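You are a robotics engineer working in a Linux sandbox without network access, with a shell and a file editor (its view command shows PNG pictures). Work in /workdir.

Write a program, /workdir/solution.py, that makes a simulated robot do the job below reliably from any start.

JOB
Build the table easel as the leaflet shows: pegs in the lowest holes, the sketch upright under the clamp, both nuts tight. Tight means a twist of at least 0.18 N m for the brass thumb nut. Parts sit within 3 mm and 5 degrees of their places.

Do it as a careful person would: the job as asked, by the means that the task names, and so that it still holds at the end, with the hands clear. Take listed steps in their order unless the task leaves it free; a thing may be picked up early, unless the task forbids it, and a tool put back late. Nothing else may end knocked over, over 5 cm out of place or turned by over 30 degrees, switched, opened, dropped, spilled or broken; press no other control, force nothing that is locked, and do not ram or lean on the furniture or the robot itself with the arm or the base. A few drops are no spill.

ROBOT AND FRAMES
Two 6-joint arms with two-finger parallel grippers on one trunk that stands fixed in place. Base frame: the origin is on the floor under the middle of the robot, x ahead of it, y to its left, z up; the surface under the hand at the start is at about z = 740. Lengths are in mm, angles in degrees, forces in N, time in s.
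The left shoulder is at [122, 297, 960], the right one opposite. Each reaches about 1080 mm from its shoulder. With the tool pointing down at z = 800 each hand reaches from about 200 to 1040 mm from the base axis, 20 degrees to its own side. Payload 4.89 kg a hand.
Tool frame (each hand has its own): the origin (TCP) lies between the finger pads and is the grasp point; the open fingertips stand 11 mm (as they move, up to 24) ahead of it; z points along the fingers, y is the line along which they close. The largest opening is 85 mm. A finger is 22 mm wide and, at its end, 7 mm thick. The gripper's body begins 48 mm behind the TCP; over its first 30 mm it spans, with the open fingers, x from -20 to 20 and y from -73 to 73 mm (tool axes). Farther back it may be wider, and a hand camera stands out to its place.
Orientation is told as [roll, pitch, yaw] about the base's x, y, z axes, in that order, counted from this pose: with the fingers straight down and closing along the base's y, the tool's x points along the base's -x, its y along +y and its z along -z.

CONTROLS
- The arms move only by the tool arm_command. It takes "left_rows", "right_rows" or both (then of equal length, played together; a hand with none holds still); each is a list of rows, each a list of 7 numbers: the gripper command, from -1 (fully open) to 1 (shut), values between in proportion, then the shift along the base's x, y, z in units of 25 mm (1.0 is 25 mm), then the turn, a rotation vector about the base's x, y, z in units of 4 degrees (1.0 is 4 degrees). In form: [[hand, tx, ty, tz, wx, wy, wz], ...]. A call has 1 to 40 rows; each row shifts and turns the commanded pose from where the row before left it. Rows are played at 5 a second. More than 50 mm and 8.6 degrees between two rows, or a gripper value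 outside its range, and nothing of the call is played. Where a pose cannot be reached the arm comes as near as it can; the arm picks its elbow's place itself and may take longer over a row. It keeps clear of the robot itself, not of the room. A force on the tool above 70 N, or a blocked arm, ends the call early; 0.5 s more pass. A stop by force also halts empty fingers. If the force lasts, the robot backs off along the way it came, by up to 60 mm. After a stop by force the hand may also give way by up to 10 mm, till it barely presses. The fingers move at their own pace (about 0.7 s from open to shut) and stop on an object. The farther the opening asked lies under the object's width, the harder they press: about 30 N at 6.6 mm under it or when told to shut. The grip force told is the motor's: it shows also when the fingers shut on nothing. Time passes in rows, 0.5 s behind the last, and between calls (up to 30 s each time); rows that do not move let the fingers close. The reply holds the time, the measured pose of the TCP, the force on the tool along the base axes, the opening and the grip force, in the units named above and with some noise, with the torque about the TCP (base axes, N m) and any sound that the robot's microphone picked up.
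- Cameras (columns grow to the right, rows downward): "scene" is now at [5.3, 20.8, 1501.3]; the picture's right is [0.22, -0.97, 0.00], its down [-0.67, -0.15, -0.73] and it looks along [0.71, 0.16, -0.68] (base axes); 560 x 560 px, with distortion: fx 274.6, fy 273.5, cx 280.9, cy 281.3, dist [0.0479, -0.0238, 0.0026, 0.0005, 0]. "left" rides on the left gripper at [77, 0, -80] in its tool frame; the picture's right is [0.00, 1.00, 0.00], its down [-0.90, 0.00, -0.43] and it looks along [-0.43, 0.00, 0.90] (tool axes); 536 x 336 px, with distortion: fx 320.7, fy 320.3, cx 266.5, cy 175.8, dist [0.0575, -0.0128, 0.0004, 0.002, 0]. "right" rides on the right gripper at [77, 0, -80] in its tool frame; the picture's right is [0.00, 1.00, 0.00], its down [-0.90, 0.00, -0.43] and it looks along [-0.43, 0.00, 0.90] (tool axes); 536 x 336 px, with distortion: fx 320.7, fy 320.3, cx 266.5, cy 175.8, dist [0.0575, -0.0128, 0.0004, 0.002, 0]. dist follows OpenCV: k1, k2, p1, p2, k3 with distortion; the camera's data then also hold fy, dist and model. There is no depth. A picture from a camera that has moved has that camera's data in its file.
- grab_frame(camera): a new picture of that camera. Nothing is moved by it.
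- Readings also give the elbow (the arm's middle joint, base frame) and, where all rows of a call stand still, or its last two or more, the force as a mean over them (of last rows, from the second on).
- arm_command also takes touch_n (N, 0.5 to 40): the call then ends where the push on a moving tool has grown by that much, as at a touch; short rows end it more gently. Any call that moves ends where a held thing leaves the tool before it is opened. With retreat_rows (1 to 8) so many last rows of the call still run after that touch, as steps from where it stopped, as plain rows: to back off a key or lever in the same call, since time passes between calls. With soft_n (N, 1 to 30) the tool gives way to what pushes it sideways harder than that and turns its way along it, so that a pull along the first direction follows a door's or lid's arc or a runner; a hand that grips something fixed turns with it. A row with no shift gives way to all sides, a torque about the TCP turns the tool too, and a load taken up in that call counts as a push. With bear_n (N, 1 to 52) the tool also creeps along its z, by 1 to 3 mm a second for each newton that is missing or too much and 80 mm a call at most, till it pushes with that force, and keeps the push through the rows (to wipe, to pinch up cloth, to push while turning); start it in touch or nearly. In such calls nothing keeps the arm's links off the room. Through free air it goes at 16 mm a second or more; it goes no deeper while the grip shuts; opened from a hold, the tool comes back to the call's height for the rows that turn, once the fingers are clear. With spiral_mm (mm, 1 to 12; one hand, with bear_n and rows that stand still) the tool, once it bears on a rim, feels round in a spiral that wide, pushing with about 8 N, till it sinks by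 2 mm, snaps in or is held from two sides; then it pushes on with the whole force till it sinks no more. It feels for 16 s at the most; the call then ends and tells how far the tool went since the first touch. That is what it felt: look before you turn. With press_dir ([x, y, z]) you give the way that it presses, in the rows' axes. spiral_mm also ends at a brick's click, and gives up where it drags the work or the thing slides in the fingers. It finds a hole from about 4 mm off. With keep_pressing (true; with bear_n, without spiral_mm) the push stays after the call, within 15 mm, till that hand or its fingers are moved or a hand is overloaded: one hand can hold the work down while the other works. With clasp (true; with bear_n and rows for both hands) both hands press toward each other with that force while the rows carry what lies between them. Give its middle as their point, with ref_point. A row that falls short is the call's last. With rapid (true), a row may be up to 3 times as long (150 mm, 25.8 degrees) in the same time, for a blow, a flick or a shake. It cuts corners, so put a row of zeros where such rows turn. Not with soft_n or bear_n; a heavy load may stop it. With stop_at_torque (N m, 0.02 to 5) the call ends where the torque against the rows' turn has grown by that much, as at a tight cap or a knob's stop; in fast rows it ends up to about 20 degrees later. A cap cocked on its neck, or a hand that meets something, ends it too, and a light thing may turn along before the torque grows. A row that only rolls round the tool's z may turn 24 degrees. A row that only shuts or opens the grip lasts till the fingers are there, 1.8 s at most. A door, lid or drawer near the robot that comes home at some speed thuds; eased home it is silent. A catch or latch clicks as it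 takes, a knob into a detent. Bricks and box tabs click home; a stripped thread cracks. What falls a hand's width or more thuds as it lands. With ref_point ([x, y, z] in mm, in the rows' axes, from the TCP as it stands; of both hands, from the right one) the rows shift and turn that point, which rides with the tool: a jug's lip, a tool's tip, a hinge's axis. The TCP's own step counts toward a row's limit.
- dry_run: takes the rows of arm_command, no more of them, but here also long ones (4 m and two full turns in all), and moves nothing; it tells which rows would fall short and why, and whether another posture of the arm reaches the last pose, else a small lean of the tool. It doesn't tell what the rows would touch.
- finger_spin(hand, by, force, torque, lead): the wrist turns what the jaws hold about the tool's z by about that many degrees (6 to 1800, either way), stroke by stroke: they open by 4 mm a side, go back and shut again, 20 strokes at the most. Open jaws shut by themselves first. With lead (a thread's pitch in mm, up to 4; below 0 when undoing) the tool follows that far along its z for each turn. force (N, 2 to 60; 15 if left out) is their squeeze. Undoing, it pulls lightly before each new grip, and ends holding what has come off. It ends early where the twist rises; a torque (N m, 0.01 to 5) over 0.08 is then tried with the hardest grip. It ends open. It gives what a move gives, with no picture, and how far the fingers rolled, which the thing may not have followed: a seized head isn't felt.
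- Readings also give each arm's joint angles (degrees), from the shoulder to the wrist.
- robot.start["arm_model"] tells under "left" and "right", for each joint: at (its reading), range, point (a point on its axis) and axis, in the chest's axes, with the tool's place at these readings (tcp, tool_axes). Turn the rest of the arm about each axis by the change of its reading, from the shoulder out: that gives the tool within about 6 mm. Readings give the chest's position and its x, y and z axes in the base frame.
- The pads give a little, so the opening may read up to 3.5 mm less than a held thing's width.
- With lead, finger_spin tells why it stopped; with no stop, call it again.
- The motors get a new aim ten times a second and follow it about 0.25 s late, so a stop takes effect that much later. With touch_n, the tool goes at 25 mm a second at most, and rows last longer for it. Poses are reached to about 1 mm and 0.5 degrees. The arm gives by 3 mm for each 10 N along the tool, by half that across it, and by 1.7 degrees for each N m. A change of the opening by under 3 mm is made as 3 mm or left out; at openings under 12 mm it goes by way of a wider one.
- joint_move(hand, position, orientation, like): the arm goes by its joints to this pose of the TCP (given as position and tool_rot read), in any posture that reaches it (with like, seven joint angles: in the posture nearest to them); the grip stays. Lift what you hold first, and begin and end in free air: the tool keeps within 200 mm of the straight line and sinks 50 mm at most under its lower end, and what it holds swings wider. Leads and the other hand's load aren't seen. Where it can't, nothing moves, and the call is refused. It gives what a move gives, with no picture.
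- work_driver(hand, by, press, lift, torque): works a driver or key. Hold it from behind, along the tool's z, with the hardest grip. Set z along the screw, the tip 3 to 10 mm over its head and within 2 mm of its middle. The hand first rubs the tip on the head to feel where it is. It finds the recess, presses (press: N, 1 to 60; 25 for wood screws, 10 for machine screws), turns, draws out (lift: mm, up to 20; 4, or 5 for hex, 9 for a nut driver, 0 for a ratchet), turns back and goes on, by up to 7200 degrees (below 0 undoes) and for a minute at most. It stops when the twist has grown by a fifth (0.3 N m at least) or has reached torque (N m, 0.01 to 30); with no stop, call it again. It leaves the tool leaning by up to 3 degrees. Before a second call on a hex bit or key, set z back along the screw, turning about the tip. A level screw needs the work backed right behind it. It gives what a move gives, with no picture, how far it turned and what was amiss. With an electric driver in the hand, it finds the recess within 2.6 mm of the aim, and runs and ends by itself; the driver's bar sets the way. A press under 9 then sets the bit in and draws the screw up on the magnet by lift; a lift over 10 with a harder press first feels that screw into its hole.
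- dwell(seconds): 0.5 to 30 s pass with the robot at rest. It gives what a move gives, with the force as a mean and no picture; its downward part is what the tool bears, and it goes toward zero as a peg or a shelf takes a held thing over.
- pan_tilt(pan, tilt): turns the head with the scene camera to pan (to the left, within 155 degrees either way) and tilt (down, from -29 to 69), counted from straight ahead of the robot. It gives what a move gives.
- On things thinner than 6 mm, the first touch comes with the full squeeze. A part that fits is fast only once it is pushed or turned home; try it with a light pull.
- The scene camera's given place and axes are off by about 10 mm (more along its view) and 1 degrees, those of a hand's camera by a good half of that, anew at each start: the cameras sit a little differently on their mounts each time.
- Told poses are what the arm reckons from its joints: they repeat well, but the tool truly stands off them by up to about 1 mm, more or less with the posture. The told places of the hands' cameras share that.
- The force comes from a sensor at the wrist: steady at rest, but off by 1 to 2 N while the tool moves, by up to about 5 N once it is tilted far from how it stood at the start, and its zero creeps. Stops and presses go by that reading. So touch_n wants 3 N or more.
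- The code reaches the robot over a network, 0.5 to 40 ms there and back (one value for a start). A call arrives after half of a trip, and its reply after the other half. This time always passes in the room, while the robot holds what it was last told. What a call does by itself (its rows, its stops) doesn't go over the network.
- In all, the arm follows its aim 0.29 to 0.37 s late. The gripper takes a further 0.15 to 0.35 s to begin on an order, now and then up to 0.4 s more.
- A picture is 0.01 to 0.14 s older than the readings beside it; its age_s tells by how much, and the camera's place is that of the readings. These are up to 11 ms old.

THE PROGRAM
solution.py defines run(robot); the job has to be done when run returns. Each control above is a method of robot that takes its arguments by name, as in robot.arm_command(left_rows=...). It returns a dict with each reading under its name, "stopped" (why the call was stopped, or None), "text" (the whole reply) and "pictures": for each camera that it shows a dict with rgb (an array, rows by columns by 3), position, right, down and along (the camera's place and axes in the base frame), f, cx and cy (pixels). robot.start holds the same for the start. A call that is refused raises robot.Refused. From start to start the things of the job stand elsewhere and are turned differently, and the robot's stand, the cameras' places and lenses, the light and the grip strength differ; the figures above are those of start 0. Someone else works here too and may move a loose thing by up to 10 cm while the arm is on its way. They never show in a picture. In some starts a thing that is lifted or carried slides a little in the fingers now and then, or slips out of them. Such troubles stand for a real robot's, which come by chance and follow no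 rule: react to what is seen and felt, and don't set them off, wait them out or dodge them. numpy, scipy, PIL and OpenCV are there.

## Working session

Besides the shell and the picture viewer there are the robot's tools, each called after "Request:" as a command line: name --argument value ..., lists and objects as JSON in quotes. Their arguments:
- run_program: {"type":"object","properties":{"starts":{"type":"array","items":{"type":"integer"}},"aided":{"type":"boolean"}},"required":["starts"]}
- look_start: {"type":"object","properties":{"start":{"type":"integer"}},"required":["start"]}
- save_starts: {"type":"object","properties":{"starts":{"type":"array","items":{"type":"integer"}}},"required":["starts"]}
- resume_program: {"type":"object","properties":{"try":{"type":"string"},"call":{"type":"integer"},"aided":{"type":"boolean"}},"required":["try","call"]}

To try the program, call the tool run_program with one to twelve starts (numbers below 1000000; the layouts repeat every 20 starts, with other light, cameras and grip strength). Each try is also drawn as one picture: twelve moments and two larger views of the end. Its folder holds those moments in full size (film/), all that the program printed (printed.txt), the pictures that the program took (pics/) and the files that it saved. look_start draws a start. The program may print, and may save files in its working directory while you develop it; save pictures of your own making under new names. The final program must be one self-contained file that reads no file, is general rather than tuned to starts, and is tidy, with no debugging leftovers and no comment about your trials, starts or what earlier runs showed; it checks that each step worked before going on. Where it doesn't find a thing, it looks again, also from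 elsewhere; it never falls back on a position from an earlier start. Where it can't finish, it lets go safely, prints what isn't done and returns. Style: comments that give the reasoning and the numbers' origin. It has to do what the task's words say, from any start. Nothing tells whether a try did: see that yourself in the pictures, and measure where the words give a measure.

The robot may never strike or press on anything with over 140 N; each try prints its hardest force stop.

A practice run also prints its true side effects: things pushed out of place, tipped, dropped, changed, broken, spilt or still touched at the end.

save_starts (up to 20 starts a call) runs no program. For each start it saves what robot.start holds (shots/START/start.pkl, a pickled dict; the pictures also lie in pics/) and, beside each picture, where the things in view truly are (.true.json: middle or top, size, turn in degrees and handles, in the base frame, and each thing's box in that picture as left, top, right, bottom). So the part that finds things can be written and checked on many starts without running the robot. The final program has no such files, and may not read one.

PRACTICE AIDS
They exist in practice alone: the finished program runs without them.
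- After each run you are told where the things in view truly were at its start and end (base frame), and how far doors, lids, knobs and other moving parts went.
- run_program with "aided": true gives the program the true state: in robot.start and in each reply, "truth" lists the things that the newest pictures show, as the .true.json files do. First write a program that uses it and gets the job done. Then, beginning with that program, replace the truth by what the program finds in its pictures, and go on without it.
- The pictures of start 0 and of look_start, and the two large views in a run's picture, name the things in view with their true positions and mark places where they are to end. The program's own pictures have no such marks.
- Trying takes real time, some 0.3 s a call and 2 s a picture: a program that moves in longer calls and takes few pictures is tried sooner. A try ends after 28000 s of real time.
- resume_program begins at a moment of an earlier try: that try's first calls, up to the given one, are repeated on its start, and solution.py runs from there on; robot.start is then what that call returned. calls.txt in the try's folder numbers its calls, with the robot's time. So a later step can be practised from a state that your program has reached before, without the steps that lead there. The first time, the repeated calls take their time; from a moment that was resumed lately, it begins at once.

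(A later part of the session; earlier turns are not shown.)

```bash
cd /workdir/dev; cat p9_job.py
```

```text
# ---------------------------------------------------------------------------
# The job.
# ---------------------------------------------------------------------------
# The leaflet's steps: each part, and its place in the base's frame.
STEPS = [("upright", FEET @ shift(side * SPAN)) for side in (1, -1)]
STEPS += [("peg", EASEL @ shift(side * SPAN, 8, LOW_HOLE) @ rx(90)) for side in (-1, 1)]
STEPS += [("ledge", EASEL @ shift(0, 0, LEDGE_Z)),
          ("canvas", EASEL @ shift(0, -16.5, LEDGE_Z + BOARD)),
          ("clamp", EASEL @ shift(0, 0, LEDGE_Z + BOARD + CANVAS[2])),
          ("rail", EASEL @ shift(0, 0, POST))]
STEPS += [(kind, EASEL @ shift(side * SPAN, 0, POST + BOARD + z))
          for kind, z in (("washer", 0), ("nut", 2)) for side in (-1, 1)]
STEPS += [("cup", RECESS @ shift(0, 0, -11))]
COUNTS = collections.Counter(kind for kind, _ in STEPS)
MOVABLE = list(COUNTS)
LIGHT = ("upright", "peg", "ledge", "clamp", "rail", "cup")     # these may be laid aside

# How a part goes home along its own z. gates: how far from its place it must pass a rim, the
# first where it meets its mates; stop: how far from its place the fingers must leave it;
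# push: the force that shows that it is home, in N; looks: where it is held while the camera
# measures the mates, as (away from the camera, towards the front, over the first gate). A part
# hides what is under it, so it is held aside; a board so far that both studs show.
# safe: how far from its place its mates hold it, so that it may be let go and pressed on later;
# retreat: how far the hand backs straight off afterwards; at the top it has little reach left;
# doubt: how far short of its stop it counts as home. A washer any higher is on the stud's
# chamfer. The canvas has no rim to land on: if it touches early, it has slid down in the fingers.
Fitting = collections.namedtuple("Fitting", "gates stop push looks safe retreat doubt", defaults=[0, 45, 2.5])
FITTINGS = {
    "upright": Fitting([SOCKET_DEPTH], 0, 20, [(0, 0, 25), (0, 0, 5)], safe=10),
    "peg": Fitting([16], 0, 26, [(0, 0, 25), (0, 0, 5)], safe=11),
    "ledge": Fitting([STUD_TIP - LEDGE_Z, POST - LEDGE_Z], 0, 5, [(0, 42, 25)], safe=155),
    "canvas": Fitting([10], 0, 3, [(0, 15, 21)], doubt=12),
    "clamp": Fitting([49, 21, 6], 0, 6, [(0, 55, 25), (70, 55, 25)], safe=16.5),
    "rail": Fitting([STUD_TIP - POST], 0, 6, [(0, 40, 25), (70, 40, 25)], safe=12),
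    "washer": Fitting([10], 5.3, 3, [(0, 0, 27), (24, 36, 14), (24, -36, 14), (22, 0, 14)], retreat=32, doubt=0.6),
    "nut": Fitting([8], 5.3, 3, [(0, 0, 27), (24, 24, 14), (24, -24, 14)], retreat=30),
    "cup": Fitting([11, 7], 0, 5, [(0, 0, 40)]),
}
# Where a part is tried again when it lands on a rim, in mm from the first aim. The narrowest
# lead-in, a stud's, catches it from 1.2 mm off, so these leave no gaps.
PROBES = [(0, 0)] + [(1.9 * np.cos(a), 1.9 * np.sin(a)) for a in np.radians([0, 180, 60, 240, 120, 300])]
RUN_DOWN = 5 * 360      # a nut has 6 mm to go at a pitch of 1 mm; after this turn it is within 1 mm

# The camera's x, y (to the arm's own side) and height over the table, the tool's pitch and
# yaw, and the opening. Together the two arms' views cover the table from several sides.
SURVEY = [(560, 420, 540, 15, 0, 85), (730, 400, 500, -5, 0, 50), (780, 440, 450, 5, -75, 85),
          (680, 90, 490, -5, 0, 85), (540, 70, 520, 15, 0, 50), (620, 40, 450, 5, 70, 85)]
# Close views of a thing: the tool's pitch and yaw, the distance for the base, and the opening.
CLOSE_UPS = [(0, 0, 400, 85), (-25, 70, 330, 60), (-30, 0, 280, 85), (-10, -45, 360, 60), (10, -90, 400, 85)]


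class Job(Hands):
    def __init__(self, robot):
        super().__init__(robot)
        self.base = None
        self.block_x = None     # the way that the small parts' block points
        self.doubted = set()    # kinds that a hand has had trouble with: they may lie any way
        self.flaws = []         # what is built in, but not as it should be

    def built(self, kinds=None):
        return [t for t in self.things if t.place is not None and (kinds is None or t.kind in kinds)]

    def move_easel(self, move):
        for thing in self.built():
            thing.pose = move @ thing.pose

    def missing(self, kind):
        return COUNTS.get(kind, 1) - sum(t.kind == kind for t in self.things)

    # -- Looking ------------------------------------------------------------
    @contextlib.contextmanager
    def minding(self, things):
        """For a while, keep the arms clear of these too."""
        self.things += things
        try:
            yield
        finally:
            self.things = [t for t in self.things if t not in things]

    def tour(self, round_number):
        """Views of the whole table; each further round takes them from other places. What
        stands there may be unknown, so the arms stay over the canvas and the leaflet."""
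        dx, dy, dyaw = ((0, 0, 0), (-50, 70, 25), (20, -70, -25))[round_number % 3]
        views = []
        for arm in self.arms:
            self.park(arm)
        with self.minding([Thing("unknown", shift(x, 0, self.table), plain_shape((depth, 1600, height)))
                           for x, depth, height in ((600, 400, 140), (1100, 640, 275))]):
            for arm in self.arms:
                self.park(self.other(arm))
                for x, y, height, pitch, yaw, arm.opening in SURVEY:
                    tool = rz(arm.sign * (yaw + dyaw)) @ ry(pitch) @ DOWN
                    eye = np.array([x + dx, arm.sign * (y + dy), self.table + height])
                    views += self.view_from(arm, moved(tool, eye - (tool @ CAMERA)[:3, 3]))
        return views

    def view_from(self, arm, tool):
        """A list of one view, or of none if the arm cannot get there."""
        poses = self.route(arm, tool)
        return [] if poses is None or arm.play(poses) else [arm.look()]

    def close_ups(self, arm, centre, scale=1.0):
        self.park(self.other(arm))
        views = []
        for pitch, yaw, distance, arm.opening in CLOSE_UPS:
            tool = rz(-arm.sign * yaw) @ ry(pitch) @ DOWN
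            views += self.view_from(arm, moved(tool, centre - apply(tool @ CAMERA, (0, 0, scale * distance))))
        return views

    def first_sight(self, views):
        """Learn the table's tints, and the cameras' mounts from the base, which way round
        ever its edges fit best."""
        for arm in self.arms:
            # The table top is the least red thing in view, and fills about half of it.
            tints = np.vstack([v.tints()[~v.blind & (v.rgb[..., 0] < 250)] for v in views if v.arm is arm])
            arm.teal = np.median(tints[tints[:, 0] < np.percentile(tints[:, 0], 15) + 0.1], 0)

        def best(arm, guesses):
            results = []
            for guess in guesses:
                arm.mount = CAMERA
                results.append((*calibrate(arm, [v for v in views if v.arm is arm], guess), arm.mount))
            return max(results, key=lambda result: result[1], default=(None, 0, CAMERA))

        # A camera that sees little of the base may settle on wrong edges, so it starts once
        # more from where the other one has found it.
        guesses = [place @ under for _, place, under in Plan(views, self.table).candidates("base", False)]
        results = [best(arm, guesses) for arm in self.arms]
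        surer = max(results, key=lambda result: result[1])
        results = [result if result is surer else max(result, best(arm, surer[:1]), key=lambda result: result[1])
                   for arm, result in zip(self.arms, results)] if guesses else results
        log("first sight", min(r[1] for r in results), [(untwist(inv(CAMERA) @ m), b[2, 3], e) for b, e, m in results])  #DEV
        if min(edges for _, edges, _ in results) < 0.65 or gap(results[0][0], results[1][0])[0] > 10:
            raise Trouble("the base is not in sight")
        for arm, (_, _, mount) in zip(self.arms, results):
            arm.mount = mount
        for view in views:
            view.hang()
        self.table = np.mean([base[2, 3] for base, _, _ in results])
        self.base = Thing("base", surer[0])
        self.base.place = shift()
        self.things = [self.base]

    def survey(self, round_number):
        """Find the easel and all loose things anew: from afar those that lie as the kit is
        laid out, and then the others close up."""
        views = self.tour(round_number)
        if self.base is None:
            self.first_sight(views)
        plan = Plan(views, self.table)
        if self.top is None:
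            self.top = plan.top
        self.find_easel(plan)
        self.things = self.built() + self.loose("holder")
        for thing in self.built():
            plan.strike_out(thing)
        for kind in (k for k in LOOKS if k not in self.doubted and LOOKS[k][0] != BRASS):
            for _ in range(self.missing(kind)):
                for merit, _, pose in plan.find(kind, self.solids())[:1]:
                    log("  found", kind, "%.2f" % merit, pose[:3, 3], round(heading(pose[:3, 0])))  #DEV
                    # Of the leaflet, only the foot is sought by colour.
                    if merit > {"leaflet": 0.3, "block": 0.45}.get(kind, 0.6):
                        self.add(plan, kind, pose)
        for kind in (k for k in LOOKS if k in MOVABLE):
            while self.missing(kind) and self.hunt(plan, kind):
                pass

    def find_easel(self, plan):
        fits = []
        for guess in [self.base.pose] + [place @ under for _, place, under in plan.candidates("base", False)]:
            parts = [Thing(t.kind, guess @ t.place) for t in self.built()]
            move, edges = fit(plan.views, parts, guess, FROM_AFAR, (), (14, 8, 4, 2.5))
            fits.append((edges, move @ guess))
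        edges, pose = max(fits, key=lambda found: found[0])
        log("  found easel", edges, pose[:3, 3])  #DEV
        if edges < 0.4:
            raise Trouble("the easel is not in sight")
        self.move_easel(pose @ inv(self.base.pose))

    def add(self, plan, kind, pose):
        """Take note of a found thing, and of those whose places go with it."""
        if kind == "block":     # its edges are the same both ways round, but not its brass, while it has all
            if self.block_x is None:
                self.block_x = max((pose, pose @ rz(180)), key=lambda T: sum(
                    plan.brass(T @ seat) for seat in SEATS["nut"] + SEATS["washer"]))[:3, 0]
            pose = pose if pose[:3, 0] @ self.block_x > 0 else pose @ rz(180)
        self.things = [t for t in self.things if not t.kind == kind == "holder"] + [Thing(kind, pose)]
        plan.strike_out(self.things[-1])
        if kind == "canvas" and 4 < pose[2, 3] - self.table < 12 and pose[2, 2] > 0.99:
            self.add(plan, "holder", moved(pose, (0, 0, -8)))
        for small, seat in ((k, pose @ seat) for k in SEATS for seat in SEATS[k] if kind == "block"):
            move, edges = fit(plan.views, [Thing(small, seat)], seat, (2, 2, 1e-3, 1e-3, 1e-3, 1e-3), self.solids())
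            log("  seat", small, edges, plan.brass(seat))  #DEV
            seated = edges > 0.7 if small == "peg" else plan.brass(seat) > 0.35 and small not in self.doubted
            if seated and self.missing(small):
                self.add(plan, small, move @ seat)

    def hunt(self, plan, kind):
        """Look closely where the far views show something like a thing; True if it is one."""
        leads = [(merit, Thing(kind, pose), [moved(place, (0, 0, self.table - place[2, 3]))])
                 for merit, place, pose in plan.find(kind, self.solids(), anywhere=True)[:4] if merit > 0.3]
        # A peg that lies on the block is as dark as it, and only its edges can show it.
        leads += [(0, Thing("block", t.pose),
                   [t.pose @ shift(x, y) for x in range(-90, 91, 12) for y in range(-42, 43, 12)])
                  for t in self.loose("block") if kind == "peg"]
        for merit, suspect, places in leads:
            pose, views = suspect.pose, []
            arms = sorted(self.arms, key=lambda a: -a.sign * pose[1, 3])
            with self.minding([suspect]):
                for scale, arm in itertools.product((0.6 if suspect.kind in ROUND else 0.9, 1.15), arms):
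                    if len(views) < 3:
                        views += self.close_ups(arm, suspect.middle(), scale)
            log("  hunt", kind, merit, suspect.middle(), len(views))  #DEV
            if len(views) > 1:
                merit, pose = locate(views, kind, places, self.solids())
                log("    close", merit, Thing(kind, pose).middle(), "tilt", np.degrees(np.arccos(pose[2, 2].clip(-1, 1))))  #DEV
                shot("hunt_" + kind, views[0], [Thing(kind, pose)], self.solids())  #DEV
            if merit > (0.62 if len(views) > 1 else 0.75):
                self.add(plan, kind, pose)
                return True
        return False

    def measure(self):
        """Close views of the base fix each camera's mount more exactly than the far ones."""
        heights = []
        for arm in self.arms:
            views, mount = self.close_ups(arm, apply(self.base.pose, (0, 0, 30))), arm.mount
            pose, edges = calibrate(arm, views, self.base.pose, self.solids([self.base]))
            log("measure", arm.side, len(views), edges, untwist(inv(CAMERA) @ arm.mount), pose[:3, 3], heading(pose[:3, 0]))  #DEV
            if edges < 0.6:
                arm.mount = mount
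                raise Trouble("the base is not where it was")
            self.base.pose = pose
            heights.append(pose[2, 3])
        for thing in self.things:
            assumed = pose[2, 3] if thing is self.base else self.table
            thing.pose = moved(thing.pose, (0, 0, np.mean(heights) - assumed))
        self.table = np.mean(heights)

    # -- Planning -----------------------------------------------------------
    def station(self, goal, tool, fitting, look=(0, 0, 25)):
        """The tool's pose for one of a fitting's looks; tool is its pose in the part's frame."""
        lengthwise, aside, height = look
        T = goal @ shift(0, 0, fitting.gates[0] + height) @ tool
        front = T[:3, 1] * (-1 if T[:3, 1] @ self.base.pose[:3, 1] > 0 else 1)
        return moved(T, aside * front + lengthwise * np.cross(T[:3, 1], goal[:3, 2]))

    def seatings(self, thing, place):
        """The arms and grips that can seat a thing, each with its best turn of the place."""
        fitting = FITTINGS[thing.kind]
        found = {}
        # The other hand holds the base against a peg, which it cannot if the arms cross.
        for arm in (a for a in self.arms if thing.kind != "peg" or a.sign * place[0, 3] < 0):
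            obstacles = self.obstacles(arm, [thing], [self.other(arm).rest])

            def merit(goal, grip):
                way_in = [self.station(goal, grip.tool, fitting, fitting.looks[0])]
                way_in += [goal @ shift(0, 0, h) @ grip.tool
                           for h in np.linspace(fitting.gates[0] + 8, fitting.stop, 4)]
< truncated lines 262-546 >
...           aim = moved(goal, dx * np.cross(goal[:3, 2], across) + dy * across)
            arm.settle(aim @ shift(0, 0, height) @ inv(thing.held))
            idle = arm.force, arm.torque
            left = self.press(arm, aim, fitting, idle)
            # The shoulder over the cup's foot catches on the rim from 0.5 mm off.
            if thing.kind == "cup" and left > 4:
                self.feel(arm, aim, 6, 2.5)
                left = self.press(arm, aim, fitting, idle)
            log("  landed", left, limit)  #DEV
            if left < limit:
                return
            log("  stuck", dx, dy, left)  #DEV
            height = left + 3
            if min(abs(left - gate) for gate in fitting.gates) > 4.5:
                break
            arm.line(moved(arm.pose, 3 * goal[:3, 2]))
        # It may only have slid in the fingers; and a board, if pulled, would take the uprights along.
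        if left > fitting.safe:
            raise Trouble("the %s sticks %.0f mm short of its place" % (thing.kind, left))

    def drive(self, arm, goal, fitting):
        """Press a peg in. Its hole catches it from 0.7 mm off only, finer than the arm steps,
        so from the rim it is felt in."""
        arm.settle(goal @ shift(0, 0, fitting.gates[0] + 2) @ inv(arm.load.held))
        idle = arm.force, arm.torque
        if self.press(arm, goal, fitting, idle) > fitting.safe:
            self.feel(arm, goal, 8, 3.5)
            if self.press(arm, goal, fitting, idle) > fitting.safe:
                raise Trouble("the peg does not find its hole")

    def poke(self, arm, peg):
        """Push a peg on with the shut fingers' foremost corner. It may take 15 N, and at
        about that it slides in a weak grip."""
        axis, start = peg[:3, 2], arm.aim
        corner = apply(start, (-10 * np.sign(start[:3, 0] @ axis), 0, 23))
        before = moved(start, apply(peg, (0, 0, 48 + 6)) - corner)
        arm.line(moved(start, 12 * axis))
        arm.jaws(0)
        if not arm.line(before, 5, touch_n=6):
            arm.line(moved(before, -30 * axis), 1.2, touch_n=20)
        log("  poked", untwist(inv(before) @ arm.pose), arm.force)  #DEV
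        arm.line(moved(arm.pose, 14 * axis), 8)
        arm.line(moved(start, 12 * axis), 8)
        arm.jaws(26)

    def approach(self, arm, place):
        """Bring the load before its place, and return the pose that it is to end in."""
        thing, fitting = arm.load, FITTINGS[arm.load.kind]
        goal, views = self.base.pose @ place, []

        def station(*look):
            return self.station(goal, inv(thing.held), fitting, *look)

        self.travel(arm, station(fitting.looks[0]))
        if thing.kind == "peg":
            self.brace(self.other(arm), goal, inv(thing.held))
        goal, edges = self.line_up(arm, place, views)
        arm.way_out = station()
        for look in fitting.looks[1:]:
            poses = between(arm.aim, station(look), 12)
            if self.room_along(arm, poses, self.obstacles(arm), close=True) > ENOUGH \
                    and not arm.play(poses + poses[-1:]):
                goal, edges = self.line_up(arm, place, views)
        # Other parts show by their depth that they are on their mates. A nut goes 1 mm deep only.
        if thing.kind == "nut" and edges < 0.45:
            raise Trouble("the stud is not seen well enough")
        if any(fitting.looks[-1][:2]):
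            arm.line(station((0, 0, 10)), 12)
        return goal

    def inspect(self, arm, thing, goal):
        """The pose that a part is to end in, and its offset from there, or None if it is not
        seen: by a new picture, and if that does not show it, from other sides too. The
        canvas always needs those, as only its ends tell where it is on the ledge."""
        thing.pose, views, canvas = goal, [arm.look()], thing.kind == "canvas"
        starts = [shift(x) for x in range(-20, 21, 5)] if canvas else [shift(0, 0, z) for z in (0, 5, 10)]
        middle = thing.hull().mean(0)
        if thing.kind == "peg":     # the push may have moved the base
            thing.pose = goal = self.sight_easel(views) @ goal
        for look_again in [True] if canvas else [False, True]:
            if look_again:
                self.other(arm).back_out()
                views += self.close_ups(arm, thing.middle())
            if canvas:
                self.sight_easel(views)
                thing.pose = goal = self.base.pose @ arm.hold.place
            trials = []
            for start in starts:
                move, edges = fit(views, [Thing(thing.kind, goal @ start)], goal @ shift(*middle),
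                                  (2, 2, 3, 1, 1, 1), self.solids([thing]))
                trials.append((edges - np.abs(start[:3, 3]) @ (0.002, 0, 0.02), edges, move @ goal @ start))
            _, edges, found = max(trials, key=lambda trial: trial[0])
            log("  result", untwist(shift(*-middle) @ inv(goal) @ found @ shift(*middle)), edges, len(views), [round(float(t[1]), 2) for t in trials])  #DEV
            [shot("done_" + thing.kind, v, [t for t in self.built() if t is not thing] + [Thing(thing.kind, found)]) for v in views[:4]]  #DEV
            # In one picture, up to half of an absent part's edges fall on those of its mates.
            if edges > (0.47 if look_again else 0.6):
                return goal, apply(inv(goal) @ found, middle) - middle
        return goal, None

    def finish(self, arm, goal, fitting):
        """Tighten the load if it is a nut, else take the push off it, and let go.
        Returns False for a nut that is not tight."""
        tight = arm.load.kind != "nut" or self.screw(arm)
        if arm.load.kind != "nut":
            arm.line(moved(arm.pose, goal[:3, 2] * 0.5))
        self.let_go(arm, arm.pose @ shift(0, 0, -fitting.retreat))
        return tight

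    def seat(self, arm):
        """Build the load in, let go, and make sure of it."""
        thing, fitting = arm.load, FITTINGS[arm.load.kind]
        goal = self.approach(arm, arm.hold.place)
        (self.drive if thing.kind == "peg" else self.insert)(arm, goal, fitting)
        tool = inv(thing.held)
        self.make_sure(arm, thing, goal, tool, self.finish(arm, goal, fitting))

    def stand_by(self, arm, thing, tool):
        """Bring the open hand before a part on the easel, to where it backs off after seating it."""
        arm.opening = arm.hold.grip.width + 12
        self.travel(arm, thing.pose @ tool @ shift(0, 0, -FITTINGS[thing.kind].retreat))

    def fallen_home(self, kind, place):
        """Whether a missing part has dropped into its place; then it is made sure of like any other."""
        thing = Thing(kind, self.base.pose @ place)
        for hold in sorted(self.seatings(thing, place), key=lambda hold: -hold.merit)[:1]:
            arm, thing.pose = hold.arm, self.base.pose @ hold.place
            arm.hold = hold
            self.park(self.other(arm))
            with self.minding([thing]):
                self.stand_by(arm, thing, hold.grip.tool)
                goal, offset = self.inspect(arm, thing, thing.pose)
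            if offset is not None:
                self.things.append(thing)
                self.make_sure(arm, thing, goal, hold.grip.tool, tight=kind != "nut")
                return True
        return False

    def make_sure(self, arm, thing, goal, tool, tight):
        """Look at a part that is let go. If it is short of its place, press it on where it is;
        pictures tell that to 1.5 mm for a peg, else to 2.5 mm. The canvas alone has no mates
        that centre it, and is set anew if it stands over 1.5 mm aside."""
        fitting, helper = FITTINGS[thing.kind], self.other(arm)
        for last in (False, False, True):
            goal, offset = self.inspect(arm, thing, goal)
            if offset is None:
                raise Trouble("the %s is not seen in its place" % thing.kind)
            aside, proud = offset[0] * (thing.kind == "canvas"), max(offset[2], 0)
            thing.pose = goal @ shift(aside, 0, proud)
            # A washer that hangs on its stud's thread is run down by the nut.
            down = thing.turned > RUN_DOWN or proud < {"peg": 1.5, "washer": np.inf}.get(thing.kind, 2.5)
            home = tight and down and abs(aside) < 1.5
            if home or last:
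                break
            log("  AGAIN", aside, proud, tight)  #DEV
            if gap(arm.aim, thing.pose @ tool)[0] > fitting.retreat + 30:
                self.stand_by(arm, thing, tool)
            arm.way_out = arm.aim
            if thing.kind == "peg":
                if helper.way_out is None:
                    self.brace(helper, goal, tool)
                self.poke(arm, thing.pose)
            # The hand stays turned as it is: after screwing, its joint may be at a stop.
            elif not arm.line(moved(arm.aim, (thing.pose @ tool - arm.aim)[:3, 3]), 5, touch_n=6):
                arm.jaws(0)
                arm.load, thing.held = thing, inv(tool)
                arm.hold, arm.gripped = arm.hold._replace(source=thing.pose), thing.held
                if thing.kind == "canvas":
                    arm.line(moved(arm.aim, 4 * goal[:3, 2]))
                    self.insert(arm, goal, fitting)
                elif thing.kind != "nut":
                    self.press(arm, goal, fitting._replace(push=fitting.push + 4), (arm.force, arm.torque))
                tight = self.finish(arm, goal, fitting)
            arm.back_out()
        off = np.hypot(aside, proud)
        if not tight or (off > 3 and not home):
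            self.flaws.append("a %s is %s" % (thing.kind, "%.0f mm from its place" % off if tight else "not tight"))
        thing.place = EASEL @ inv(FEET) @ arm.hold.place if thing.kind == "upright" else arm.hold.place
        for part in self.built():
            part.pose = self.base.pose @ part.place
        helper.back_out()
        self.park(helper)

    def screw(self, arm):
        """The nut is tightened to 0.28 N m, which leaves the sensor's 0.03 N m of noise three
        times over the 0.18 asked for. Returns whether that twist was reached. The turns tell
        how far down the nut is; the hand's own height strays by 3 mm over the strokes."""
        nut = arm.load

        def spin(by, torque):
            lead = float(np.sign(by))
            reply = arm.read(arm.robot.finger_spin(hand=arm.side, by=by, force=20, torque=torque, lead=lead))
            arm.aim = arm.pose
            nut.turned += reply["fingers rolled"]
            log("    spin", by, nut.turned, arm.width, arm.force, arm.torque)  #DEV
            if arm.width < arm.hold.grip.width - 3.5:
                arm.lost, nut.turned = True, 0
                raise Trouble("the nut has fallen off its stud")
            return "rose to the torque asked" in str(reply["stopped"])

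        freed = False
        for _ in range(6):
            # A grip of 20 N slips over the nut's ribs at about 0.24 N m. So once the fingers
            # have turned farther than the nut can, 0.23 N m has to do.
            if spin(1800, 0.23 if nut.turned > RUN_DOWN + 400 else 0.28):
                if nut.turned > RUN_DOWN or freed:
                    return True
                spin(-180, 0.6)     # a nut that binds high on its stud sits askew; a turn back frees it
                freed = True
        return False

    # -- After a mishap -----------------------------------------------------
    def clear_hands(self):
        """Back out of close quarters, and put down what a hand still holds. That hand goes
        first, while the other may still hold the base."""
        for arm in sorted(self.arms, key=lambda arm: arm.load is None):
            if arm.lost:        # it is taken to lie under the hand until it is found again
                self.solids()
                thing, arm.load, arm.lost = arm.load, None, False
                thing.pose = moved(thing.pose, (0, 0, self.table - thing.outline()[:, 2].min()))
            if not arm.load and arm.opening == 0 and arm.width > 1:
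                arm.jaws(arm.width + 12)
            arm.back_out()
        for arm in self.arms:
            if arm.load:
                self.park(self.other(arm))
                self.put_away(arm)

    def put_away(self, arm):
        """Set the load down as it lay before: where it came from, or on the bare table."""
        thing, hold = arm.load, arm.hold
        stand_in = Thing(thing.kind, hold.source)
        spots = itertools.chain([hold.source] * (thing.kind != "canvas"),
                                self.free_spots(stand_in, [self.base.footprint(40)]))
        tried = []
        for spot in itertools.islice(spots, 400):
            if len(tried) < 3 and all(gap(spot, other)[0] > 80 for other in tried) \
                    and self.holds(thing, spot, [hold], setting=True):
                if self.set_down(arm, spot, doubt=True):
                    return
                tried.append(spot)
        raise Trouble("there is no room to put the %s down" % thing.kind)


def run(robot):
    job = Job(robot)
    tasks = [("setting the base", job.place_base), ("measuring", job.measure), ("making room", job.prepare)]
    tasks += [("fitting the " + kind, functools.partial(job.build, kind, place)) for kind, place in STEPS]
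    troubles, unsure = [], True
    DEV["W"], total = job, len(tasks)  #DEV
    if RESUME: del tasks[:restore(job, pickle.loads(base64.b64decode(RESUME)))]; unsure = False  #DEV
    while tasks and troubles.count(tasks[0]) < 6:
        try:
            if unsure:
                job.clear_hands()
                job.survey(len(troubles))
                unsure = False
                checkpoint(job, total - len(tasks))  #DEV
            tasks[0][1]()
            del tasks[0]
            checkpoint(job, total - len(tasks))  #DEV
            if total - len(tasks) >= STOP: return  #DEV
        except Exception as trouble:    # whatever it is, the remedy is to free the hands and look anew
            print("While %s: %s." % (tasks[0][0], trouble))
            log("TROUBLE", trouble, "" if isinstance(trouble, Trouble) else __import__("traceback").format_exc()); [shot("trouble", a.look(), [t for t in job.things if t.kind in SHAPES]) for a in job.arms if gap(a.pose, a.rest)[0] > 30]  #DEV
            if STRICT: return  #DEV
            troubles, unsure = troubles + tasks[:1], True
            job.doubted.add(job.latest)
    for last_step in [job.clear_hands] + [functools.partial(job.park, arm) for arm in job.arms]:
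        try:
            last_step()
        except (Trouble, robot.Refused) as trouble:
            print("While clearing the hands: %s." % trouble)
    log("TRUTH", [(t["name"], t["centre"], t["yaw"], t["tilt"]) for t in robot.grab_frame(camera="scene").get("truth", [])])  #DEV
    undone = job.flaws + [name for name, _ in tasks]
    print("Not done: %s." % "; ".join(undone) if undone else "The easel is built.")
```

```bash
cd /workdir/dev; sed -n 260,550p p9_job.py
```

```text
                way_in += [goal @ shift(0, 0, h) @ grip.tool
                           for h in np.linspace(fitting.gates[0] + 8, fitting.stop, 4)]
                # A peg is seen best, and the hand is highest, with the camera straight above it.
                rolled = abs(way_in[0][2, 1]) if thing.kind == "peg" else 0
                if way_in[0][2, 2] > -0.3 or rolled > 0.6:
                    return -np.inf
                room = self.room_along(arm, way_in, obstacles, grip.width, close=True, enough=ENOUGH)
                if room >= ENOUGH:
                    way_out = [way_in[-1] @ shift(0, 0, -d) for d in (0, 20, fitting.retreat)]
                    room = min(room, self.room_along(arm, way_out, obstacles, grip.width + 12, close=True))
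                return min(room, AMPLE) - AMPLE + self.ease(arm, way_in[0]) - 12 * rolled if room >= ENOUGH else -np.inf

            known = {}      # many pairs of grip and turn put the tool in the same pose
            for grip, way in itertools.product((g for g in grips(thing.kind) if g.builds), likenesses(thing.kind)):
                key = ((way @ grip.tool).round(3) + 0).tobytes()
                if key not in known:
                    known[key] = merit(self.base.pose @ place @ way, grip)
                if known[key] - grip.cost > found.get((arm, grip), [-np.inf])[0]:
                    found[arm, grip] = Hold(known[key] - grip.cost, arm, grip, None, place @ way)
        return list(found.values())

    def best_way(self, kind, place):
        """The holds that can seat a part of that kind; and the best of them that can also
        take one where it lies, or None, with that part."""
        if not self.loose(kind):
            raise Trouble("no %s is in sight" % kind)
        among = self.seatings(self.loose(kind)[0], place)
        options = [(hold, thing) for thing in self.loose(kind) for hold in self.holds(thing, thing.pose, among)]
        return among, *max(options, key=lambda option: option[0].merit, default=(None, self.loose(kind)[0]))

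    def rehearse(self, base_pose, skip=()):
        """Go through the steps in thought, with the base at that pose. Yields for each the
        room as it will then be and the result of best_way. The skipped things are left out."""
        stage = copy.copy(self)
        stage.base = Thing("base", base_pose)
        stage.things = [stage.base] + [t for t in self.things if t is not self.base and t not in skip]
        for kind, place in STEPS:
            if stage.loose(kind):
                among, hold, thing = stage.best_way(kind, place)
                yield stage, among, hold, thing
                stage.things.remove(thing)
            stage.things.append(Thing(kind, base_pose @ place))
            stage.things[-1].place = place

    def base_spot(self):
        """Where to build: facing the robot and about 600 mm ahead, as the arms hardly reach
        the nuts beyond 700. Costs are in mm from there. Parts in the way can be laid aside;
        the block, the canvas and the leaflet stay where they are."""
        others = [(t, t.footprint()) for t in self.things if t is not self.base]
        wishes = [(shift(x, y, self.table) @ rz(yaw - 90), 0) for x in range(545, 730, 10)
                  for y in range(-220, 230, 10) for yaw in range(-30, 31, 10)] + [(self.base.pose, -60)]
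        options = []
        for pose, cost in wishes:
            x, y, askew = pose[0, 3], pose[1, 3], abs(wrap(heading(pose[:3, 0]) + 90))
            cost += 0.5 * abs(x - 600) + 2 * max(x - 680, 0) + 0.2 * abs(y) + 0.5 * askew + 5 * max(askew - 30, 0)
            centre, size, angle = Thing("base", pose).footprint()
            patch = centre, np.add(size, 0 if pose is self.base.pose else 30), angle
            in_way = [t for t, other in others if overlap(patch, other)]
            if inset(self.top, cv2.boxPoints((centre, size, angle))).min() > 3 and all(t.kind in LIGHT for t in in_way):
                options.append((cost + 40 * len(in_way), pose, in_way))
        best, tried = (np.inf, None, None), []
        for cost, pose, in_way in sorted(options, key=lambda option: option[0]):
            if cost >= best[0] or len(tried) == 14:
                break
            if all(distance + 2 * angle > 45 for distance, angle in (gap(pose, other) for other in tried)):
                tried.append(pose)
                # The pegs may push the base back by some 8 mm.
                for _, among, hold, thing in self.rehearse(pose @ shift(0, 8), in_way):
                    # A washer laid on the bare table is hard to take up again.
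                    relaying = 150 if thing.kind == "washer" else 50
                    cost += 4 * max(-hold.merit - 6, 0) if hold else relaying if among else 1000
                    if cost >= best[0]:
                        break
                log("  spot", pose[:2, 3], round(heading(pose[:3, 0]) + 90), len(in_way), cost, thing.kind)  #DEV
                best = min(best, (cost, pose, in_way), key=lambda option: option[0])
        if best[1] is None:
            raise Trouble("there is no room for the base")
        return best[1:]

    def place_base(self):
        pose, in_way = self.base_spot()
        for thing in in_way:
            if not self.shift_to(thing, self.free_spots(thing, [Thing("base", pose).footprint(40)])):
                raise Trouble("the %s cannot be laid aside" % thing.kind)
        if pose is not self.base.pose and not self.shift_to(self.base, [pose]):
            raise Trouble("the base cannot be moved")

    def prepare(self):
        """Move what the growing easel would bar from the hands, while it can still be had."""
        for stage, among, hold, thing in self.rehearse(self.base.pose):
            if hold is None and not stage.holds(thing, thing.pose):
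                self.shift_to(thing, self.free_spots(thing, [self.base.footprint(40)]),
                              lambda spot: stage.holds(thing, spot, among))

    # -- Building -----------------------------------------------------------
    def relay(self, thing, among):
        """Lay a part down where one of those holds takes it. An overturned one is given a
        quarter turn, or else laid where it can be given one. True if it was moved."""
        def useful(spot):
            rests = quarter_turns(thing.kind, spot)
            holds = self.holds(thing, spot, None if rests else among)
            return any((rest @ hold.grip.tool)[2, 2] < -0.6 for hold in holds for rest in rests) if rests else holds

        turns = quarter_turns(thing.kind, thing.pose)
        return any(self.shift_to(thing, self.free_spots(thing, [self.base.footprint(40)], rests), wanted)
                   for rests, wanted in ((turns, useful), (turns, None), ([level(thing)], useful)) if rests)

    def build(self, kind, place):
        """Fetch a part and seat it. One that no grip takes straight there is first laid
        down where one does, or freed of a neighbour."""
        if kind in self.doubted and self.missing(kind) and self.fallen_home(kind, place):
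            return
        keep_off = [self.base.footprint(40)]
        for _ in range(6):
            among, hold, thing = self.best_way(kind, place)
            if hold:
                self.take(thing, hold)
                return self.seat(hold.arm)
            if not among:
                break
            if any(self.relay(thing, among) for thing in self.loose(kind)):
                continue
            neighbours = [t for thing in self.loose(kind) if not self.holds(thing, thing.pose) for t in self.loose()
                          if t is not thing and t.kind in LIGHT and self.holds(thing, thing.pose, but=[t])]
            if not any(self.shift_to(t, self.free_spots(t, keep_off + [t.footprint(30)])) for t in neighbours):
                break
        raise Trouble("no hand can bring a %s to its place" % kind)

    def brace(self, arm, goal, tool):
        """Press the base down for the other hand, which has that pose in a peg's frame: a peg
        takes more force than the 6 N at which the base slides. With 48 N on the plate's front
        half, friction holds 40 N in line with the peg, and 20 N from the plate's far end."""
        fitting = FITTINGS["peg"]
        busy = [self.station(goal, tool, fitting), goal @ shift(0, 0, -15) @ tool,
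                goal @ tool @ shift(0, 0, -fitting.retreat)]
        obstacles = self.obstacles(arm, [self.base], busy)
        with_base = self.obstacles(arm, (), busy)
        peg_x = apply(inv(self.base.pose), busy[0][:3, 3])[0]
        points = [(x, y) for x in (-108, -75, -45, -15, 15, 45, 75, 108) for y in (-55, -35, -12)
                  if np.hypot(*RECESS[:2, 3] - (x, y)) > 32]
        ways = itertools.product(points, (15, 30, 42), range(0, 360, 30), range(0, 360, 45))
        arm.opening, tried = 0, 0
        for (x, y), lean, towards, roll in sorted(ways, key=lambda way: abs(way[0][0] - peg_x) + 2 * way[1]):
            tips = self.base.pose @ shift(x, y, PLATE + lean / 5)
            touch = tips @ rz(towards) @ ry(lean) @ rz(roll) @ shift(0, 0, 24) @ DOWN
            poses = [moved(touch, (0, 0, dz)) for dz in (10, 30, 50)]
            if self.room_along(arm, poses, obstacles, 0, enough=12) < 12 \
                    or self.room_along(arm, poses, with_base, 0) < 5:
                continue
            # While the hand presses, its aim lies some 22 mm under the plate's top.
            if not self.guard_allows(arm, [poses[-1], touch, moved(touch, (0, 0, -22))], busy):
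                continue
            poses, tried = self.route(arm, poses[-1]), tried + 1
            if poses is None and tried < 12:
                continue
            if poses is None or arm.play(poses):
                break
            log("  brace", round(peg_x), x, y, lean, towards, roll)  #DEV
            arm.way_out = arm.aim
            arm.line(moved(touch, (0, 0, 8)))
            arm.play([arm.aim] * 10, bear_n=48, press_dir=[0, 0, -1], keep_pressing=True)
            log("  braced", arm.pose[:3, 3] - touch[:3, 3], arm.force)  #DEV
            return
        raise Trouble("the free hand cannot hold the base")

    def sight_easel(self, views):
        """Find what is built so far in new pictures, and return how it has moved."""
        easel = self.built()
        self.move_easel(shift(0, 0, self.table - self.base.pose[2, 3]))

        def trial(x=0, y=0, yaw=0):
            start = self.base.pose @ shift(x, y) @ rz(yaw) @ inv(self.base.pose)
            parts = [Thing(t.kind, start @ t.pose) for t in easel]
            move, edges = fit(views, parts, self.base.pose, CLOSE_UP, self.solids(easel), (14, 8, 4, 2.5))
            return move @ start, edges

        move, edges = trial()
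        if edges < 0.55:    # a push or a nut's twist may have moved it farther than one fit reaches
            starts = itertools.product((-8, 0, 8), (-8, 0, 8), (-4, 0, 4))
            best = max(itertools.starmap(trial, starts), key=lambda found: found[1])
            move, edges = best if best[1] > edges + 0.1 else (move, edges)
        log("  easel", untwist(inv(self.base.pose) @ move @ self.base.pose), edges)  #DEV
        if edges < 0.4:
            shot("lost", views[-1], easel, self.solids(easel))  #DEV
            raise Trouble("the easel is not where it was")
        self.move_easel(move)
        return move

    def line_up(self, arm, place, views):
        """Measure the load and its mates in the same pictures, so that the camera's own
        errors cancel. Returns the pose that the load is to end in, and how well a mate is seen."""
        thing = arm.load
        views.append(arm.look())
        if self.in_hand(arm, views[-1]) < 0.3 and len(views) == 1:
            raise Trouble("the %s is not seen in the fingers" % thing.kind)
        views[-1].load = placed(thing.shape, arm.pose @ thing.held)
        if len(views) == 1:
            self.sight_easel(views)
        mates = sorted(self.built(["upright"]), key=lambda t: gap(t.place, place)[0])
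        if thing.kind in ("upright", "cup"):
            mates = [self.base]
        elif thing.kind in ROUND:
            mates = mates[:1]
        for mate in mates:
            # An upright may lean any way within its play, which is 3 mm at its top.
            pivot, sigma = (self.base.pose @ place, (1.5, 1.5, 1, 0.3, 0.3, 0.3)) if mate is self.base else \
                (mate.pose @ shift(0, 0, SOCKET_DEPTH / 2), (1.2, 1.2, 0.7, 0.6, 0.6, 0.3))
            move, edges = fit(views, [mate], pivot, sigma, self.solids([mate, thing]), (10, 5, 2.5))
            if thing.kind == "nut":
                # A stud is hard to see against its washer, but the washer's rim shows where it
                # is. The washer lies back by its 0.3 mm of play, unless it hangs on the thread.
                centred = mate.pose @ inv(mate.place) @ place @ shift(0, 0, -2)
                washer = Thing("washer", moved(centred, 0.3 * self.base.pose[:3, 1]))
                screens = self.solids([mate, thing, *self.built(["washer"])])
                both = fit(views, [mate, washer], pivot, sigma, screens, (14, 8, 4, 2.5))
                log("  stud alone", edges, "with washer", both[1])  #DEV
                move, edges = both if both[1] > min(edges, 0.55) else (move, edges)
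            mate.pose = move @ mate.pose
            log("  mate", untwist(inv(pivot) @ move @ pivot), edges, "top", apply(inv(self.base.pose @ mate.place) @ mate.pose, (0, 0, POST)) - [0, 0, POST])  #DEV
        shot("line_" + thing.kind, views[-1], mates + [Thing(thing.kind, arm.pose @ thing.held)], self.solids(mates + [thing]))  #DEV
        one, two = (t.pose @ inv(t.place) @ place for t in (mates[0], mates[-1]))
        return one @ twist(untwist(inv(one) @ two) / 2), edges

    def press(self, arm, goal, fitting, idle):
        """Go along the goal's z until the push is reached, in short steps at the gates, and
        give way to what pushes or twists the load aside. idle: the force and torque in free
        air. Returns how far the load then is from its place."""
        axes, drag, strains = goal[:3, :3], 0, 0
        for _ in range(80):
            load = arm.pose @ arm.load.held
            left = (inv(goal) @ load)[2, 3]
            force = (arm.force - idle[0]) @ axes
            torque = arm.torque - idle[1] + np.cross(arm.pose[:3, 3] - load[:3, 3], arm.force - idle[0]) / 1000
            log("    ", untwist(inv(goal) @ load), force, torque @ axes, arm.width)  #DEV
            # A snug part's drag is under 9 N at the first rim and grows by up to 2.5 N a mm.
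            # At the end, 5 N more than the last drag show that the part is home.
            depth, at_end = fitting.gates[0] - 2 - left, left < fitting.stop + 1.5
            inside = depth > 0 and not at_end
            push = min(fitting.push, drag + 5 if at_end else 9 + 2.5 * max(depth, 0))
            strains += force[2] > push
            if strains > (3 if inside and arm.load.kind == "upright" else 0) \
                    or left < fitting.stop - (6 if fitting.stop else 3):
                break
            if load[:3, 2] @ axes[:, 2] < np.cos(np.radians(4)):    # no fit has that much play: it rides on a rim
                break
            drag = max(force[2], 0) if inside else drag
            step = min(left - gate - 1 for gate in fitting.gates + [-1] if left > gate - 5)
            step = 0 if force[2] > push else np.clip(step, 2.5, np.clip(fitting.gates[0] / 4, 2.5, 18))
            # The arm bends by 0.15 mm a newton sideways; under 1.5 N and 0.08 N m the readings
            # are noise. A part that jams is eased by 4 degrees a N m, twice the arm's own give.
            give = np.where(np.abs(force[:2]) > 1.5, 0.15 * force[:2], 0)
            ease = np.clip(4 * torque, -0.8, 0.8) * (np.abs(torque) > 0.08) * (inside and force[2] > 3)
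            about = shift(*load[:3, 3])
            aim = moved(about @ turn(ease) @ inv(about) @ arm.aim, axes @ [*give, -step])
            stopped = arm.line(aim, 4.5, touch_n=push + 4)
            if stopped:
                log("    stopped", stopped, arm.force)  #DEV
                strains += 1
        return (inv(goal) @ arm.pose @ arm.load.held)[2, 3]

    @staticmethod
    def feel(arm, goal, force, width):
        """Feel round in a spiral for the hole on whose rim the load bears. Only the depth
        tells whether it is found, as a snug part creeps in too slowly to be felt sinking."""
        arm.play([arm.aim] * 5, bear_n=force, spiral_mm=width, press_dir=[float(v) for v in -goal[:3, 2]])
        log("  spiral", untwist(inv(goal) @ arm.pose @ arm.load.held), arm.force)  #DEV

    def touch_stud(self, arm, goal, fitting):
        """The height at which a nut that is held 4.5 mm aside lands on its stud's tip."""
        aside = moved(goal, 4.5 * arm.pose[:3, 1])
        arm.settle(aside @ shift(0, 0, fitting.gates[0] + 3) @ inv(arm.load.held))
        height = self.press(arm, aside, fitting, (arm.force, arm.torque))
        arm.line(moved(arm.pose, 3 * goal[:3, 2]))
        log("  tip", height)  #DEV
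        return height

    def insert(self, arm, goal, fitting):
        """Press the load home; where it lands on a rim, lift it and try beside that spot."""
        thing, height = arm.load, fitting.gates[0] + 2
        # Heights are good to 1.5 mm, so the same one again and again may well be the end.
        limits = fitting.stop + fitting.doubt + 0.2 * np.arange(len(PROBES))
        if thing.kind == "nut":     # it sinks by 2.3 mm only, which shows in two touches side by side
            limits[:] = self.touch_stud(arm, goal, fitting) - 1.2
            height = limits[0] + 4
        for (dx, dy), limit in zip(PROBES, limits):
            across = arm.pose[:3, 1]
            aim = moved(goal, dx * np.cross(goal[:3, 2], across) + dy * across)
            arm.settle(aim @ shift(0, 0, height) @ inv(thing.held))
            idle = arm.force, arm.torque
            left = self.press(arm, aim, fitting, idle)
            # The shoulder over the cup's foot catches on the rim from 0.5 mm off.
```

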